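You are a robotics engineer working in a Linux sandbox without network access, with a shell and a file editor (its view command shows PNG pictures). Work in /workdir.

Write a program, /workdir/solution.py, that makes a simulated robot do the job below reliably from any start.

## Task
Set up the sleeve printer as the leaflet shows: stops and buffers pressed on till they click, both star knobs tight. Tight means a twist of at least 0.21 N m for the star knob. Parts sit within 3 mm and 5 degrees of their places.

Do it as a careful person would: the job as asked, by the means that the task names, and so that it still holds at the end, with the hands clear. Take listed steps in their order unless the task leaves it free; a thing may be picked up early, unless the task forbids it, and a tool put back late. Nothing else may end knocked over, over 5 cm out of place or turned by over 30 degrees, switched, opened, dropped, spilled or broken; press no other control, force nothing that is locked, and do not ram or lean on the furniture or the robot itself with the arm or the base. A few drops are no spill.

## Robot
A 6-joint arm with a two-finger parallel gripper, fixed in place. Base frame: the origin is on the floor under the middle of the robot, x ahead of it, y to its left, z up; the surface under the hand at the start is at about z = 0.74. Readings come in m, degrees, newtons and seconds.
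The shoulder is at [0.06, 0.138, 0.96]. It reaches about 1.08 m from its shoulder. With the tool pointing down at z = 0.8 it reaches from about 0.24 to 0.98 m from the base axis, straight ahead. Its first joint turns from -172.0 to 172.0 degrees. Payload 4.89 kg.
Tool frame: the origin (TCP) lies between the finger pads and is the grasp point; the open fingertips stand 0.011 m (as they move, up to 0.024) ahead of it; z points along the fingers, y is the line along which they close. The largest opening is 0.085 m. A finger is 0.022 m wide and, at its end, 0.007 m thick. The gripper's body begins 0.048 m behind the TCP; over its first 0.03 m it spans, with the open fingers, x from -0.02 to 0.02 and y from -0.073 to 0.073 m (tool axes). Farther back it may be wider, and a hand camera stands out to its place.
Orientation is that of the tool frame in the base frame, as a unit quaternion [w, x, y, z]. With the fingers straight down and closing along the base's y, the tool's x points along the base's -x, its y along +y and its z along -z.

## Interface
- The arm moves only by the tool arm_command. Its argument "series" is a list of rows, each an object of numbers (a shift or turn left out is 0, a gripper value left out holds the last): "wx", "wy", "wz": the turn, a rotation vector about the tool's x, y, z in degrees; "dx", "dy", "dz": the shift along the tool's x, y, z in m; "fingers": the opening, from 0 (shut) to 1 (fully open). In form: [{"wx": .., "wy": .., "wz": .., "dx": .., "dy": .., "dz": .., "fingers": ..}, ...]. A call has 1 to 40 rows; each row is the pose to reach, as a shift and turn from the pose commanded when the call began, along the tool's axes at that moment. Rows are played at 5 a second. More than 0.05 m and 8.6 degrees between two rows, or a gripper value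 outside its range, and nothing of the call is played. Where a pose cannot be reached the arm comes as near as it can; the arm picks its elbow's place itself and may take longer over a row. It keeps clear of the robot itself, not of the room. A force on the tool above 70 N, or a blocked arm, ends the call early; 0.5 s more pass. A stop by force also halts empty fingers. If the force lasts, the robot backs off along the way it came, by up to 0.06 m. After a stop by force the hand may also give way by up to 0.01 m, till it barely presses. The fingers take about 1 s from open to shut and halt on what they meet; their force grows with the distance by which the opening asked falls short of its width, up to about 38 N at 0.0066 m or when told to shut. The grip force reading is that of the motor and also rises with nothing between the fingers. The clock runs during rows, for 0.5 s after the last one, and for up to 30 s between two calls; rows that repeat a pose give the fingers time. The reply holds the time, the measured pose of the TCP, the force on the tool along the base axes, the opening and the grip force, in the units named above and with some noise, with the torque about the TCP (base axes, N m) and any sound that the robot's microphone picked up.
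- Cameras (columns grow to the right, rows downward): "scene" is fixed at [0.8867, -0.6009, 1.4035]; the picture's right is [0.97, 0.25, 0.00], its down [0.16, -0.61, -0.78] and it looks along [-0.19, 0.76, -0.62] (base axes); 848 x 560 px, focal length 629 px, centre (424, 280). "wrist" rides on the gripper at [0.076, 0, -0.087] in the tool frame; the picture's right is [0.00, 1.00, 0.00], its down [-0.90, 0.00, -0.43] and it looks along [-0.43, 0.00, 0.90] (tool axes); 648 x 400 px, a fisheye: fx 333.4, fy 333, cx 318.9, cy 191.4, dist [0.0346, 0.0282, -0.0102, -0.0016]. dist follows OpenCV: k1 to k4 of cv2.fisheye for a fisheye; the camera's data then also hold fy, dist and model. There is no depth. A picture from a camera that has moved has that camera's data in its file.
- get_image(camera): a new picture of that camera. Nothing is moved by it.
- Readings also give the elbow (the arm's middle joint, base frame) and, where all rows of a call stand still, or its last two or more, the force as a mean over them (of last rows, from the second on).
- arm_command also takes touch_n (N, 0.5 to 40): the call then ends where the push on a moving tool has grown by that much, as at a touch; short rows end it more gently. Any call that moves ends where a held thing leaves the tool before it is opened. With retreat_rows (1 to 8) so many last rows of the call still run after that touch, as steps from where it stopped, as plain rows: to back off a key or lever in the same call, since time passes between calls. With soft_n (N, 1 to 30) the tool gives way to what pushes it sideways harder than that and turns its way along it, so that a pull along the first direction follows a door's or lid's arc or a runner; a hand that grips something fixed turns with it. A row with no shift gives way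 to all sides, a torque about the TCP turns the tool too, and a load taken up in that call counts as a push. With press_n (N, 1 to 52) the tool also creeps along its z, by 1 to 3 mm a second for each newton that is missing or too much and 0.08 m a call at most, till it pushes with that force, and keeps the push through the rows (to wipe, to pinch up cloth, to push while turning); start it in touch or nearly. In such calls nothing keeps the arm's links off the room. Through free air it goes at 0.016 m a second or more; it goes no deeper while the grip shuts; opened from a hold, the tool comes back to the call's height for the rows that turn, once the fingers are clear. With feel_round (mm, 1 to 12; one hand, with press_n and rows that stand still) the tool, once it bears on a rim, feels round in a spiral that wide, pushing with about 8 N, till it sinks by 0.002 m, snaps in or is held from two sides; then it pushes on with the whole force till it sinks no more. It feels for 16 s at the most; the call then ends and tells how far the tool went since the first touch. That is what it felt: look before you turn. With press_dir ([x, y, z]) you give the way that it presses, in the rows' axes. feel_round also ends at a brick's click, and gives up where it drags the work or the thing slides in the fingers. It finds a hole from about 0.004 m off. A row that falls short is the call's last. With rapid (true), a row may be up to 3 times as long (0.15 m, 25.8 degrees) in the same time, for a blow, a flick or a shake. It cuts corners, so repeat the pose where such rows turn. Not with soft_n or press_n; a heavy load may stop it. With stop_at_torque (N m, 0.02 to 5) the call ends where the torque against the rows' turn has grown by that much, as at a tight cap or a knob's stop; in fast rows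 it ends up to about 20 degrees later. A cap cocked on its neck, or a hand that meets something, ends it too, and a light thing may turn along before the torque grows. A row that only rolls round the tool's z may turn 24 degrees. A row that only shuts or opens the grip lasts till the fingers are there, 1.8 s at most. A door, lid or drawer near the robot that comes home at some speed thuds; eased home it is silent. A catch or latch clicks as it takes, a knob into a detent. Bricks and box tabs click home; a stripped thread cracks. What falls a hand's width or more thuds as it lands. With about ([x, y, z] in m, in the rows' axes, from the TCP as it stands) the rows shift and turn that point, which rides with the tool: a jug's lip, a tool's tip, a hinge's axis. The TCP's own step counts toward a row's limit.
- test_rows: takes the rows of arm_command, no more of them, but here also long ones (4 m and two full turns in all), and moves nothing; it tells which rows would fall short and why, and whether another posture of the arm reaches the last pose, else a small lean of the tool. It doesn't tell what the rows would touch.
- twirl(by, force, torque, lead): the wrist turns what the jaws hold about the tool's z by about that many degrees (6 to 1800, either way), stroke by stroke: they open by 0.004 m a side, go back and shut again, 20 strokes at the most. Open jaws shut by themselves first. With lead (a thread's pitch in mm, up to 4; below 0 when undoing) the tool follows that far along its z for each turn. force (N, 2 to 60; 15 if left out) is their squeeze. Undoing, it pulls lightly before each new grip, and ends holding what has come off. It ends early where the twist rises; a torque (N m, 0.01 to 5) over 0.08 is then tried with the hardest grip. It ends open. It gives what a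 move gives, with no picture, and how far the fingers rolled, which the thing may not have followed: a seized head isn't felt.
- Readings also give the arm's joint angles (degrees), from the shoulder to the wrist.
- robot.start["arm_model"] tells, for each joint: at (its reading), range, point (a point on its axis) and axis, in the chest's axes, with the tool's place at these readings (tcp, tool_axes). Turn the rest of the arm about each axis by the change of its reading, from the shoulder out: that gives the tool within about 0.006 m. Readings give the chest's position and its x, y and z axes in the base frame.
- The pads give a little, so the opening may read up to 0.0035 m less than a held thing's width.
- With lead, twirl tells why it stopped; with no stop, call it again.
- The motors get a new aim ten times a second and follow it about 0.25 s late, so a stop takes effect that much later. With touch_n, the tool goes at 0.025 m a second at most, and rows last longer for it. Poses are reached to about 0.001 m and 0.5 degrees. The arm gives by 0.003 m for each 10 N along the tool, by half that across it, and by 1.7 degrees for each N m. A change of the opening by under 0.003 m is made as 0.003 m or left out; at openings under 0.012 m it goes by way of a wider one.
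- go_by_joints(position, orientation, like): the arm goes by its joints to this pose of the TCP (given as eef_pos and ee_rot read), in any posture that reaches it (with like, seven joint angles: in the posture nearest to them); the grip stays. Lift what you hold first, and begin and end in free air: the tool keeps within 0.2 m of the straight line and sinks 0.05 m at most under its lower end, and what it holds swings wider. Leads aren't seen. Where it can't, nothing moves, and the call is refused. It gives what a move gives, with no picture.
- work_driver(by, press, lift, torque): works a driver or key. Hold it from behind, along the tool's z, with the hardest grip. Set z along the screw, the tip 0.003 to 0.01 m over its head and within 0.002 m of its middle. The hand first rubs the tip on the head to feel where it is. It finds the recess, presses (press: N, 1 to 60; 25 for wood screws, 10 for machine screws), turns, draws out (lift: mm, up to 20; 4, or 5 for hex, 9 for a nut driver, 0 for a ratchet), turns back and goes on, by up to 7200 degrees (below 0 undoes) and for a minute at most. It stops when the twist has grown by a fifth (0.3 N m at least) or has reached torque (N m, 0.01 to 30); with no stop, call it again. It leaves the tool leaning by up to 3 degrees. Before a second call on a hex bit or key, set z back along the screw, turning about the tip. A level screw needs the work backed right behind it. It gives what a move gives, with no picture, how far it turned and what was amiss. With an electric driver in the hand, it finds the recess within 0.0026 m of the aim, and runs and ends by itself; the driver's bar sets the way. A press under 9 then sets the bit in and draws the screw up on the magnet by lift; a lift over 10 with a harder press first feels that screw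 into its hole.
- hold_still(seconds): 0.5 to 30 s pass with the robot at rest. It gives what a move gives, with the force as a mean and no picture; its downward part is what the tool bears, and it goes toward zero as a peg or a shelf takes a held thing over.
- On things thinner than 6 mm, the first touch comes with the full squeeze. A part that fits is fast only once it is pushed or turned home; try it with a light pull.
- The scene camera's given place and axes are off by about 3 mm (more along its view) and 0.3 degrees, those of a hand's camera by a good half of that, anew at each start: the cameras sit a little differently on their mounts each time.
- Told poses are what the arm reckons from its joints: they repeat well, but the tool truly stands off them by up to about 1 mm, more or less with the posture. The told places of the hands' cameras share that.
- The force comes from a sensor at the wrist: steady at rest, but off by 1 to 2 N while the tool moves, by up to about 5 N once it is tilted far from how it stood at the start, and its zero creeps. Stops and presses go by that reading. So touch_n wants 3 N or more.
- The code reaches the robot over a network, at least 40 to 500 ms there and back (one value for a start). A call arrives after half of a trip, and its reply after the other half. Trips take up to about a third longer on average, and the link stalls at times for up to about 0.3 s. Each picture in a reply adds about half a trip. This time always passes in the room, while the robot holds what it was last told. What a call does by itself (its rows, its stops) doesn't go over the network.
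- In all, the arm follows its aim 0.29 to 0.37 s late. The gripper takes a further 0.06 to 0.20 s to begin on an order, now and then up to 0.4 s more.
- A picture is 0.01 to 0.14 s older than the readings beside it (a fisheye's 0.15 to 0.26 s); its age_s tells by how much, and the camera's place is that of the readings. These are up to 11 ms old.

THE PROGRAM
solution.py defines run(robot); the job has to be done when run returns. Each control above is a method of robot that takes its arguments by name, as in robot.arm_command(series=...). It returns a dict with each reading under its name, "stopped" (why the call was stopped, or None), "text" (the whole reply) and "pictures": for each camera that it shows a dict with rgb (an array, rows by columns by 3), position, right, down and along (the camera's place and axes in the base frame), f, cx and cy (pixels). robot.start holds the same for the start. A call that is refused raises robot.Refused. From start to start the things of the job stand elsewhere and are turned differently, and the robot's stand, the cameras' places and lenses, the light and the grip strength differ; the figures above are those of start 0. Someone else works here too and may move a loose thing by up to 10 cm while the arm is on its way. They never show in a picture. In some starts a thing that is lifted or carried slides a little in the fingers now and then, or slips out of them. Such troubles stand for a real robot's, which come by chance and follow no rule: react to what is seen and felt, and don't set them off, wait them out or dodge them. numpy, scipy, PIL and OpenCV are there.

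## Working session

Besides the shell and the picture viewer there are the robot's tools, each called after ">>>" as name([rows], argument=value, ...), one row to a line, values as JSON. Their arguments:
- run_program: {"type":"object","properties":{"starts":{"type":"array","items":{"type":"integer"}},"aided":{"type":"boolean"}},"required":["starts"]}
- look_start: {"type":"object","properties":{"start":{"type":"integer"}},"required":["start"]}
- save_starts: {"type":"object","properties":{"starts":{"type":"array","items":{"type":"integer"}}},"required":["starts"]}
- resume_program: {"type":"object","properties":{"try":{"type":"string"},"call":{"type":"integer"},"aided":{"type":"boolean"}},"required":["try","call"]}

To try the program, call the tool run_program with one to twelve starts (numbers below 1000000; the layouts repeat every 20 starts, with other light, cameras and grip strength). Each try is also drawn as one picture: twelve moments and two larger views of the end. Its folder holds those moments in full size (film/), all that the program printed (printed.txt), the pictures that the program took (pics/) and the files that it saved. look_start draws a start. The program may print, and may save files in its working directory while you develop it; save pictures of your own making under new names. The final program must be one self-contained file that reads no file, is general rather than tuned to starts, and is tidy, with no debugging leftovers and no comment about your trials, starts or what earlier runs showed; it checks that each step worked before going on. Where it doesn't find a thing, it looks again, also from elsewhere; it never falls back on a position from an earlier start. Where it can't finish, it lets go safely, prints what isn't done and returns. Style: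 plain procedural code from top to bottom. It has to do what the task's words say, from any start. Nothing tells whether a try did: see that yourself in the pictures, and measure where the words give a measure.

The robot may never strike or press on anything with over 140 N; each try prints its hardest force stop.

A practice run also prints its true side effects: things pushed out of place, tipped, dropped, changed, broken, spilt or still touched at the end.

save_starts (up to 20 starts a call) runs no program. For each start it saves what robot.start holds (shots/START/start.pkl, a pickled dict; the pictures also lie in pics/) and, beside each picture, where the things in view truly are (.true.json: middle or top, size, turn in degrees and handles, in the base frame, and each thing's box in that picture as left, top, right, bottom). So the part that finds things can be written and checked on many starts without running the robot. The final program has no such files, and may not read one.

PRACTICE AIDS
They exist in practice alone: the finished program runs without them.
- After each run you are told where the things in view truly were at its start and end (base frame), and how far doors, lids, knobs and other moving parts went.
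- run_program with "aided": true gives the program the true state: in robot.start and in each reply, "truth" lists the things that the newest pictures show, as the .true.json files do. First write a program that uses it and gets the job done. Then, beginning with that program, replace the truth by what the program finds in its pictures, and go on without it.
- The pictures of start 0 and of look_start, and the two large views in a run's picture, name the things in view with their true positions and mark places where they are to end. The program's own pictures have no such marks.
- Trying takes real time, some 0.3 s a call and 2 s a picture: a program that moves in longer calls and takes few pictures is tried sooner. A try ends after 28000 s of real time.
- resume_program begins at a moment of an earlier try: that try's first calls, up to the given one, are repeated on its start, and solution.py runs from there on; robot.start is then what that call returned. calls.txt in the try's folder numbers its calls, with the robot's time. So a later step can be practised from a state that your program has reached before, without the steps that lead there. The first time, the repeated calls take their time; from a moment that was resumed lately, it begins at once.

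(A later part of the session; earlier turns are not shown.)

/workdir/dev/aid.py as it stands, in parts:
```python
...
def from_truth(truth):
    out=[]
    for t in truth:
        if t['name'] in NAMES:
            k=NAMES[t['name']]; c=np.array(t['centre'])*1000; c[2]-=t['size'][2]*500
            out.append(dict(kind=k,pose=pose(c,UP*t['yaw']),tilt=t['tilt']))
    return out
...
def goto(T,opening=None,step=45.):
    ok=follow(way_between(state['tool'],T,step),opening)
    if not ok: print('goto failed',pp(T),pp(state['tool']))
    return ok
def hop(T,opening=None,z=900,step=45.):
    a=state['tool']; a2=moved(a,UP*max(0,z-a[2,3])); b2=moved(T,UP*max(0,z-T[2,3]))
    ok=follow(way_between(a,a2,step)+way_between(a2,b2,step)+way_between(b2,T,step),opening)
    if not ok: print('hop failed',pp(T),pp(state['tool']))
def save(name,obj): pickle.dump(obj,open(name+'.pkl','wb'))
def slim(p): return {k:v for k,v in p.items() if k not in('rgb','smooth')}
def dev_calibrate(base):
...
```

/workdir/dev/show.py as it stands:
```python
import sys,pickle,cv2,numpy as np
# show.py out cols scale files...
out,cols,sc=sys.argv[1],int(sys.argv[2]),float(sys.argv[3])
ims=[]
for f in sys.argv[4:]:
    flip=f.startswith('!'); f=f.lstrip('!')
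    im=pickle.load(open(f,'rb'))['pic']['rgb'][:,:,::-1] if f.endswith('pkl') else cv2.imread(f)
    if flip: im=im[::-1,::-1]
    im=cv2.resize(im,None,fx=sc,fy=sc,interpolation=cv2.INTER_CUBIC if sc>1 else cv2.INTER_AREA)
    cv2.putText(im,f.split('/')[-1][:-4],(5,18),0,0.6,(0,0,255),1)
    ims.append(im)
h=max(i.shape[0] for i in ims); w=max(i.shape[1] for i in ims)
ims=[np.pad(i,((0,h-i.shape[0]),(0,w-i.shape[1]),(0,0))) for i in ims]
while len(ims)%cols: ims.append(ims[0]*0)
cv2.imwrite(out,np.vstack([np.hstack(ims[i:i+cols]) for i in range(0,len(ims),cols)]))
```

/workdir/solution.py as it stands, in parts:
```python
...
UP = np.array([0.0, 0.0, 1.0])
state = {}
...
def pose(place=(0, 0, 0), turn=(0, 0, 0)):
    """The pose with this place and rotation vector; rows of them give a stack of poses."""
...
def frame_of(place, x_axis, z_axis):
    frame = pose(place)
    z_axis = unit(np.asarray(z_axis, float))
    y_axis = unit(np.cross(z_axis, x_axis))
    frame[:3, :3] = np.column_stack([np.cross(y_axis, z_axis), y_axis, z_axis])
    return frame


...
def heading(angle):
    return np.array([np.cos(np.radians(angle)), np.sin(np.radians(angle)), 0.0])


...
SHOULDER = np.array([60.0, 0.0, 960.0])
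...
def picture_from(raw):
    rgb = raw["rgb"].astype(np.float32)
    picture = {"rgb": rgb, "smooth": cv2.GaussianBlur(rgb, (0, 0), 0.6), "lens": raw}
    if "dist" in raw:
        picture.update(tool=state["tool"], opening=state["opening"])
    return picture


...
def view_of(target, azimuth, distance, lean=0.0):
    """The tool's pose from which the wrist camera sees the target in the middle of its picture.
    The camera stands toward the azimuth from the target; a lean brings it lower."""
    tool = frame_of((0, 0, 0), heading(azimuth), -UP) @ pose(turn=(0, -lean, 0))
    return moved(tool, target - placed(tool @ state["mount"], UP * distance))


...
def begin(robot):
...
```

View /workdir/v/a.png

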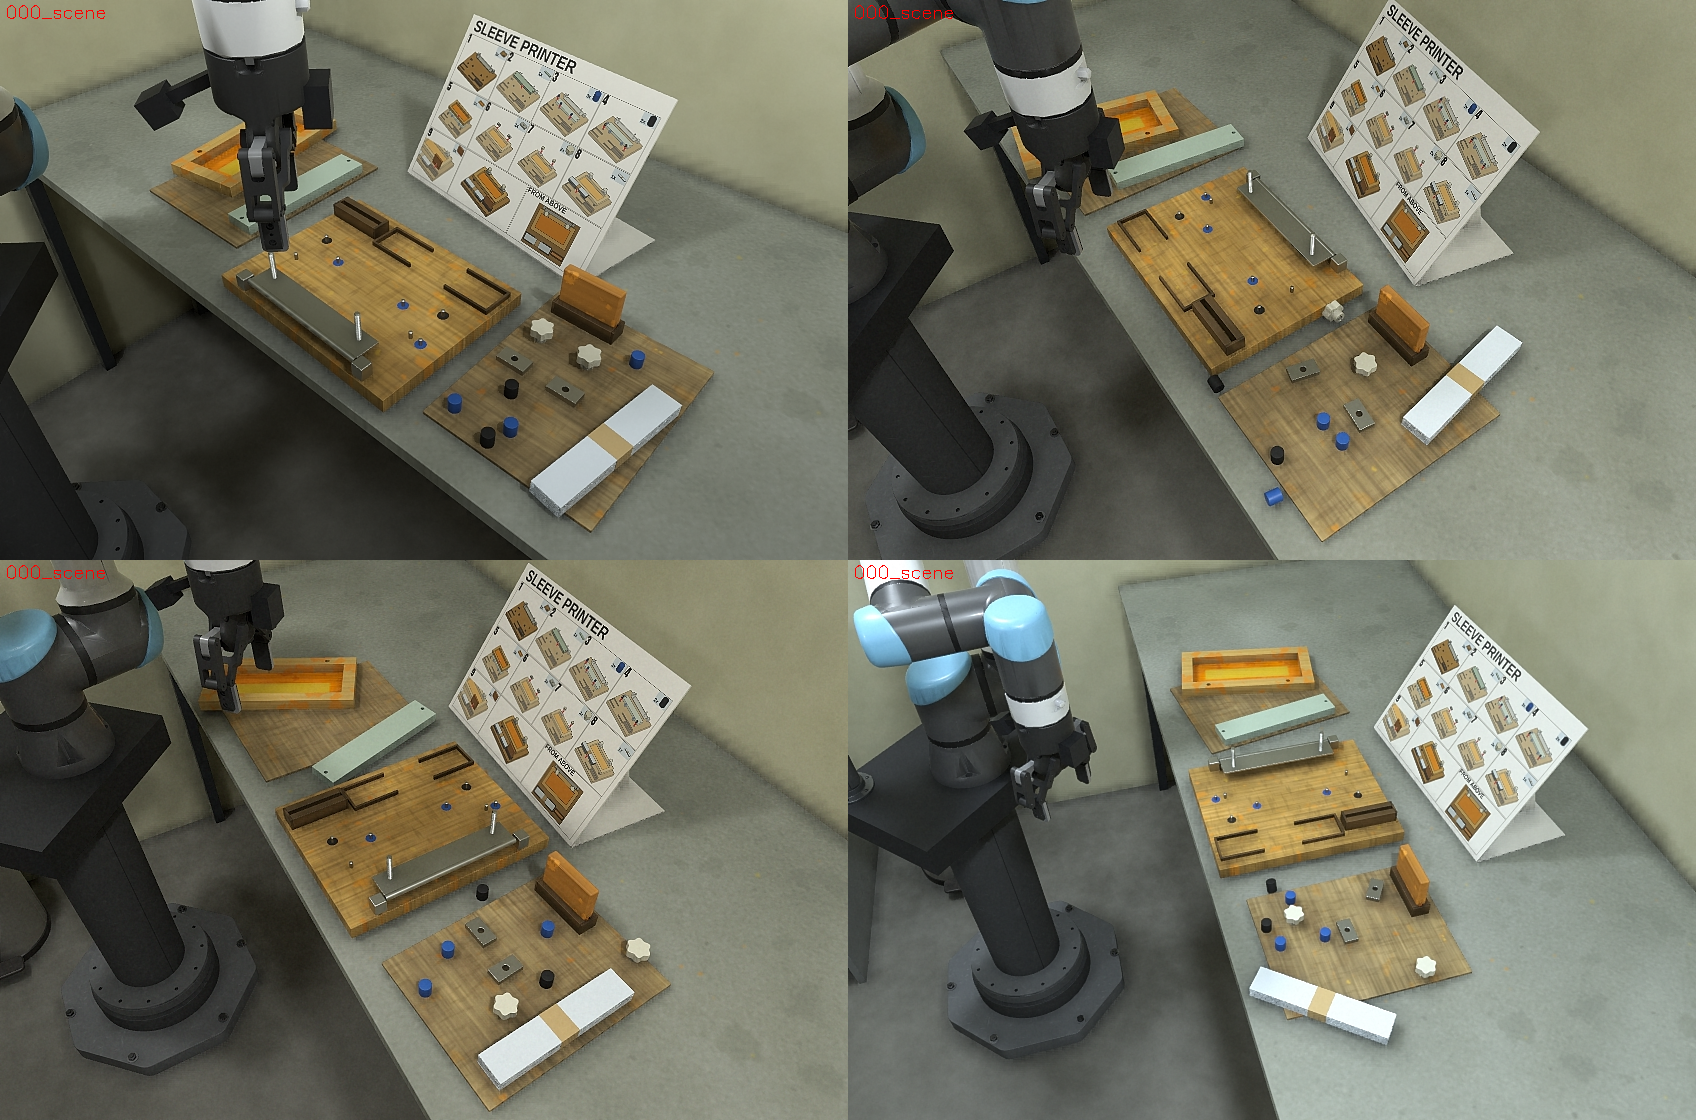

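```bash
cd /workdir
cat > dev/survey.py <<'E'
def station(az,r,z,yaw,lean=0):
    p=SHOULDER+heading(az)*r; p[2]=z
    return frame_of(p,heading(az+yaw),-UP)@pose(turn=(0,-lean,0))
def run(robot):
    begin(robot); truth=list(robot.start['truth']); W=from_truth(truth)
    base=[t for t in W if t['kind']=='base'][0]; state['things']=[base]
    D=dict(mount0=state['mount'].copy(),scene=robot.start['pictures']['scene'],scenecam=state['scene camera'])
    seen={}
    def shot():
        r=robot.get_image(camera='wrist')
        for t in r['truth']: seen[(t['name'],tuple(t['centre']))]=t
        return slim(picture_from(r['pictures']['wrist']))
    for t in truth: seen[(t['name'],tuple(t['centre']))]=t
    D['A']=[]
    for az in range(-35,90,18):
        goto(station(az,680,1050,-90)); D['A'].append(shot())
    D['B']=[]
    for az in range(80,-30,-22):
        goto(station(az,600,1050,180)); D['B'].append(shot())
    D['cal']=[slim(p) for p in dev_calibrate(base)]
    D.update(mount=state['mount'],base=base['pose'],truth=list(seen.values()))
    save('survey',D)
E
cat src/*.py dev/aid.py dev/survey.py > solution.py
```

```text
(no output)
```

>>> run_program(starts=[0,11], aided=true)

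```text
start 0: the program ran to its end; ended at 99 s after 46 calls; force stops 0; side effects: none; picture: runs/007_start0/film.png
truly, at the start (base frame, m): printer base middle [0.605, 0.216, 0.765], turned -45.0 degrees; printing bed middle [0.452, 0.429, 0.755], turned 52.0 degrees; orange screen middle [0.297, 0.562, 0.757], turned 46.0 degrees; clamp plate middle [0.977, 0.045, 0.75], turned -168.0 degrees; clamp plate middle [0.781, -0.099, 0.75], turned -75.0 degrees; small squeegee middle [0.887, 0.11, 0.788], turned -45.0 degrees; blank sleeve pack middle [0.914, -0.115, 0.756], turned -132.0 degrees; register stop middle [0.752, -0.157, 0.749], turned -117.0 degrees; register stop middle [0.88, -0.019, 0.755], turned -20.0 degrees; register stop middle [0.926, 0.014, 0.755], turned -175.0 degrees; rubber buffer middle [0.632, -0.057, 0.749], turned 141.0 degrees; rubber buffer middle [0.839, -0.035, 0.756], turned 159.0 degrees; star knob middle [0.817, 0.058, 0.758], turned -170.0 degrees; star knob middle [0.87, 0.028, 0.758], turned 135.0 degrees; hinge plate middle [0.684, 0.296, 0.787], turned to -0.0 degrees (shut 0.0, open 100.0); press parts board middle [0.841, -0.014, 0.754], turned -45.0 degrees
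truly, at the end (base frame, m): printer base middle [0.605, 0.216, 0.765], turned -45.0 degrees; printing bed middle [0.452, 0.429, 0.755], turned 52.0 degrees; orange screen middle [0.297, 0.562, 0.757], turned 46.0 degrees; clamp plate middle [0.977, 0.045, 0.75], turned -168.0 degrees; clamp plate middle [0.781, -0.099, 0.75], turned -75.0 degrees; small squeegee middle [0.887, 0.11, 0.788], turned -45.0 degrees; blank sleeve pack middle [0.914, -0.115, 0.756], turned -132.0 degrees; register stop middle [0.752, -0.157, 0.749], turned -117.0 degrees; register stop middle [0.88, -0.019, 0.755], turned -20.0 degrees; register stop middle [0.926, 0.014, 0.755], turned -175.0 degrees; rubber buffer middle [0.632, -0.057, 0.749], turned 141.0 degrees; rubber buffer middle [0.839, -0.035, 0.756], turned 159.0 degrees; star knob middle [0.817, 0.058, 0.758], turned -170.0 degrees; star knob middle [0.87, 0.028, 0.758], turned 135.0 degrees; hinge plate middle [0.684, 0.296, 0.787], turned to -0.0 degrees (shut 0.0, open 100.0); screen board middle [0.38, 0.486, 0.743], turned -38.0 degrees
truly, parts that move: hinge plate turns from 0 (shut) to 100 (open) degrees: -0 at the start, -0 to -0 on the way, -0 at the end
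cal 850 0.18364278471870307 [ 74.32   0.77 -90.58] [-20.24 -19.89  88.18] [604.57 215.45 739.96] [  0.04  -0.07 -44.88]

start 11: the program ran to its end; ended at 98 s after 45 calls; force stops 0; side effects: none; picture: runs/007_start11/film.png
truly, at the start (base frame, m): printer base middle [0.64, 0.18, 0.765], turned -45.0 degrees; printing bed middle [0.478, 0.425, 0.755], turned 40.0 degrees; orange screen middle [0.298, 0.465, 0.757], turned -145.0 degrees; clamp plate middle [0.793, -0.011, 0.75], turned 31.0 degrees; clamp plate middle [0.88, -0.068, 0.75], turned 127.0 degrees; small squeegee middle [0.923, 0.074, 0.788], turned -45.0 degrees; blank sleeve pack middle [1.02, 0.009, 0.756], turned 55.0 degrees; register stop middle [0.786, -0.203, 0.749], turned -61.0 degrees; register stop middle [0.833, -0.089, 0.755], turned 33.0 degrees; register stop middle [0.862, -0.114, 0.755], turned 119.0 degrees; rubber buffer middle [0.673, -0.054, 0.749], turned -139.0 degrees; rubber buffer middle [0.781, -0.15, 0.756], turned -148.0 degrees; star knob middle [0.825, 0.1, 0.754], turned 48.0 degrees; star knob middle [0.88, 0.008, 0.758], turned 48.0 degrees
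truly, at the end (base frame, m): printer base middle [0.64, 0.18, 0.765], turned -45.0 degrees; printing bed middle [0.478, 0.425, 0.755], turned 40.0 degrees; orange screen middle [0.298, 0.465, 0.757], turned -145.0 degrees; clamp plate middle [0.793, -0.011, 0.75], turned 31.0 degrees; clamp plate middle [0.88, -0.068, 0.75], turned 127.0 degrees; small squeegee middle [0.923, 0.074, 0.788], turned -45.0 degrees; blank sleeve pack middle [1.02, 0.009, 0.756], turned 55.0 degrees; register stop middle [0.786, -0.203, 0.749], turned -61.0 degrees; register stop middle [0.833, -0.089, 0.755], turned 33.0 degrees; register stop middle [0.862, -0.114, 0.755], turned 119.0 degrees; rubber buffer middle [0.673, -0.054, 0.749], turned -139.0 degrees; rubber buffer middle [0.781, -0.15, 0.756], turned -148.0 degrees; star knob middle [0.825, 0.1, 0.754], turned 48.0 degrees; star knob middle [0.88, 0.008, 0.758], turned 48.0 degrees; hinge plate middle [0.72, 0.26, 0.787], turned to -0.0 degrees (shut 0.0, open 100.0); screen board middle [0.38, 0.454, 0.743], turned -44.0 degrees
truly, parts that move: hinge plate turns from 0 (shut) to 100 (open) degrees: -0 at the start, -0 to -0 on the way, -0 at the end
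cal 840 0.18404224050289297 [ 74.67   0.78 -84.91] [-20.23 -19.84  88.19] [639.84 180.45 739.64] [ -0.09   0.03 -44.81]
```

```bash
cd /workdir; ls runs
```

```text
002_start0
003_start0
004_start11
005_start11
006_start2
007_start0
007_start11
```

```bash
cd /workdir; python3 dev/show.py v/a.png 3 0.85 $(ls runs/007_start11/pics/*_wrist.png | sed -n '2,13p')
```

```text
(no output)
```

View /workdir/v/a.png

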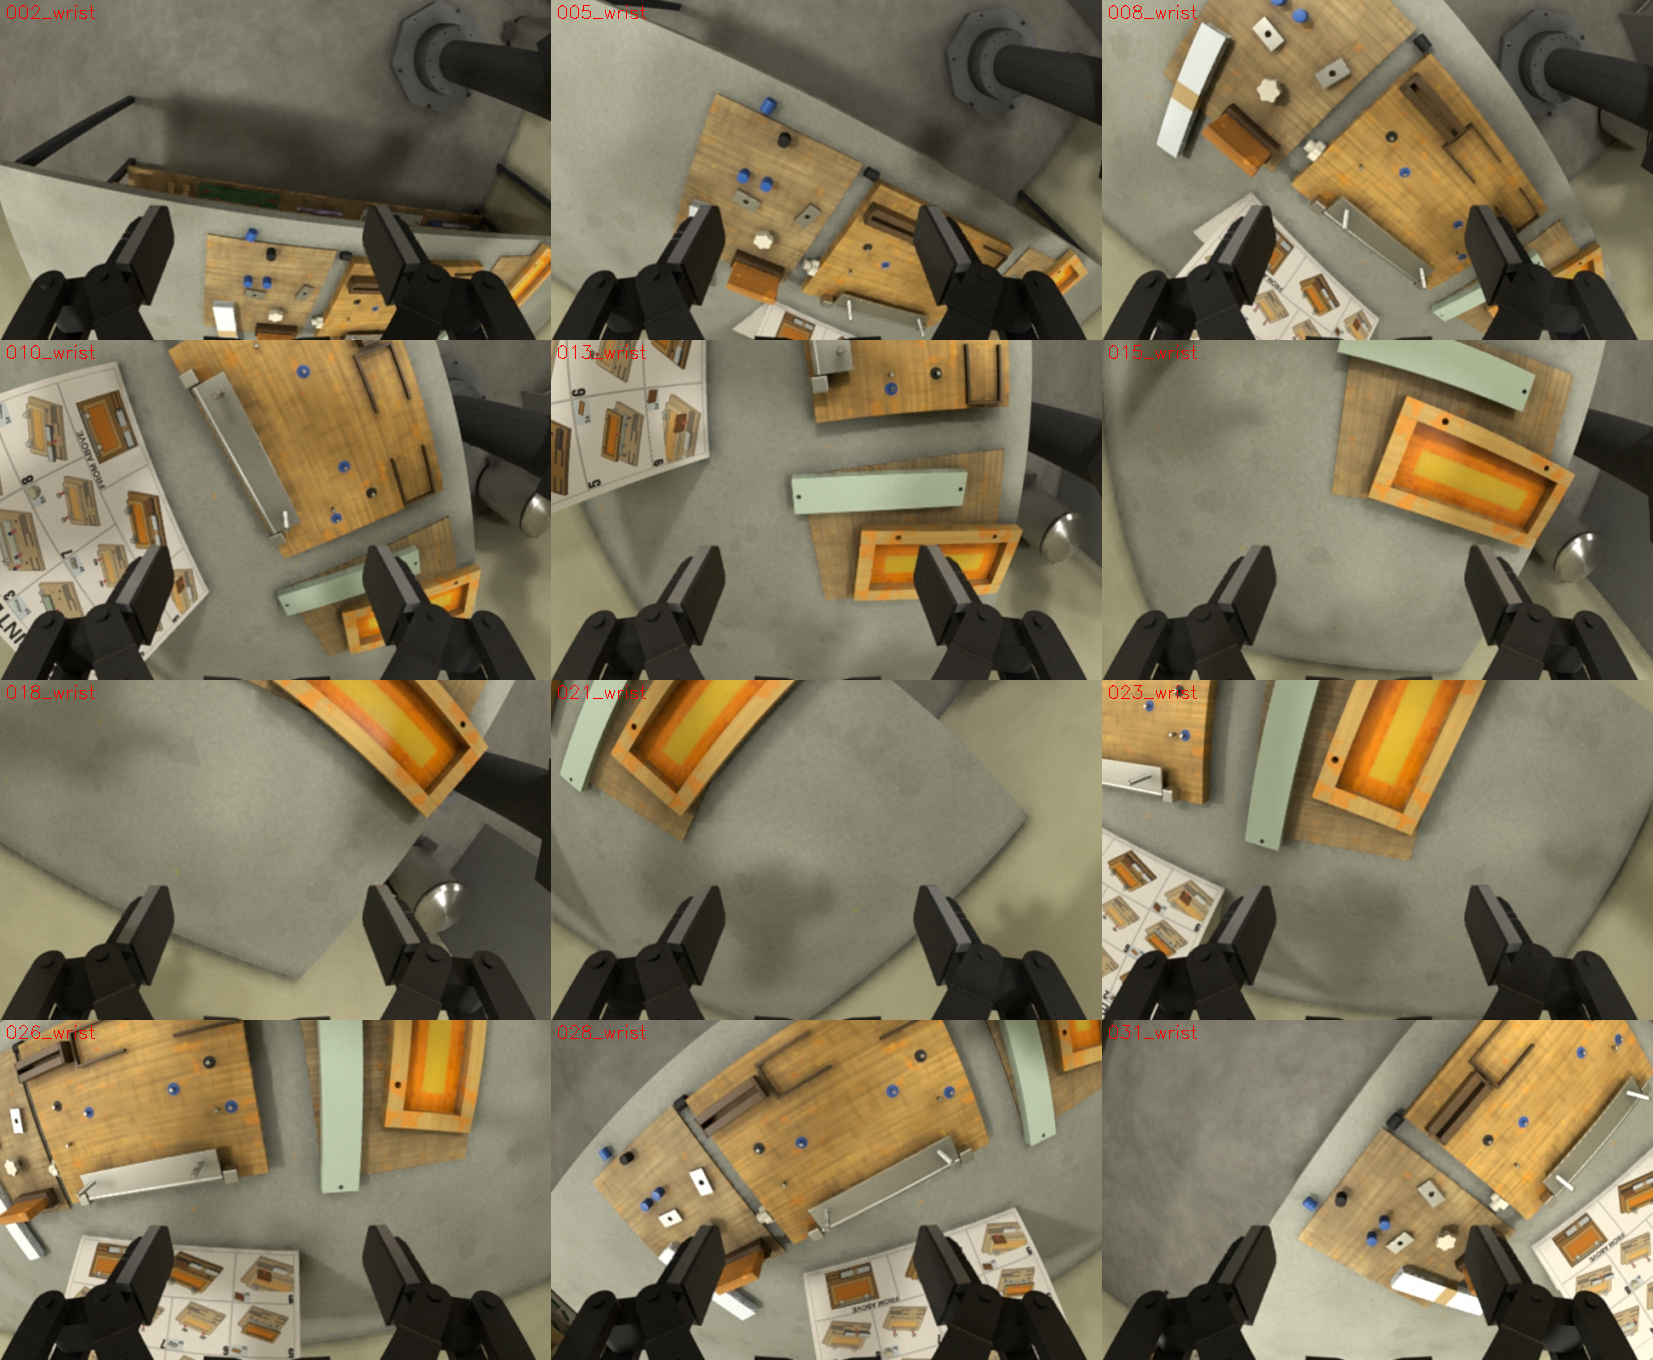

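```bash
cd /workdir; cat > dev/survey.py <<'E'
def run(robot):
    begin(robot); truth=list(robot.start['truth']); W=from_truth(truth)
    base=[t for t in W if t['kind']=='base'][0]; state['things']=[base]
    D=dict(mount0=state['mount'].copy(),scene=robot.start['pictures']['scene'],scenecam=state['scene camera'])
    seen={}
    def shot():
        r=robot.get_image(camera='wrist')
        for t in r['truth']: seen[(t['name'],tuple(t['centre']))]=t
        return slim(picture_from(r['pictures']['wrist']))
    for t in truth: seen[(t['name'],tuple(t['centre']))]=t
    D['A']=[]
    for az in range(-15,85,16):
        p=SHOULDER+heading(az)*(720-az*1.5); p[2]=740
        goto(view_of(p,az-90,440,-20)); D['A'].append(shot())
    D['cal']=[slim(p) for p in dev_calibrate(base)]
    W=from_truth(seen.values()); by={t['kind']:t for t in W}
    c1=by['parts board']['pose'][:3,3] if 'parts board' in by else by['squeegee']['pose'][:3,3]-heading(45)*120
    c2=by['screen board']['pose'][:3,3] if 'screen board' in by else (by['bed']['pose'][:3,3]+by['screen']['pose'][:3,3])/2
    for name,c,azs in (('SB',c2,(260,180,100)),('PB',c1,(100,180,260))):
        D[name]=[]; radial=np.degrees(np.arctan2(c[1],c[0]-60))
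        for az in azs:
            hop(view_of(c,radial+az,340,-5),z=950); D[name].append(shot())
    D.update(mount=state['mount'],base=base['pose'],truth=list(seen.values()))
    save('survey',D)
E
cat src/*.py dev/aid.py dev/survey.py > solution.py
```

```text
(no output)
```

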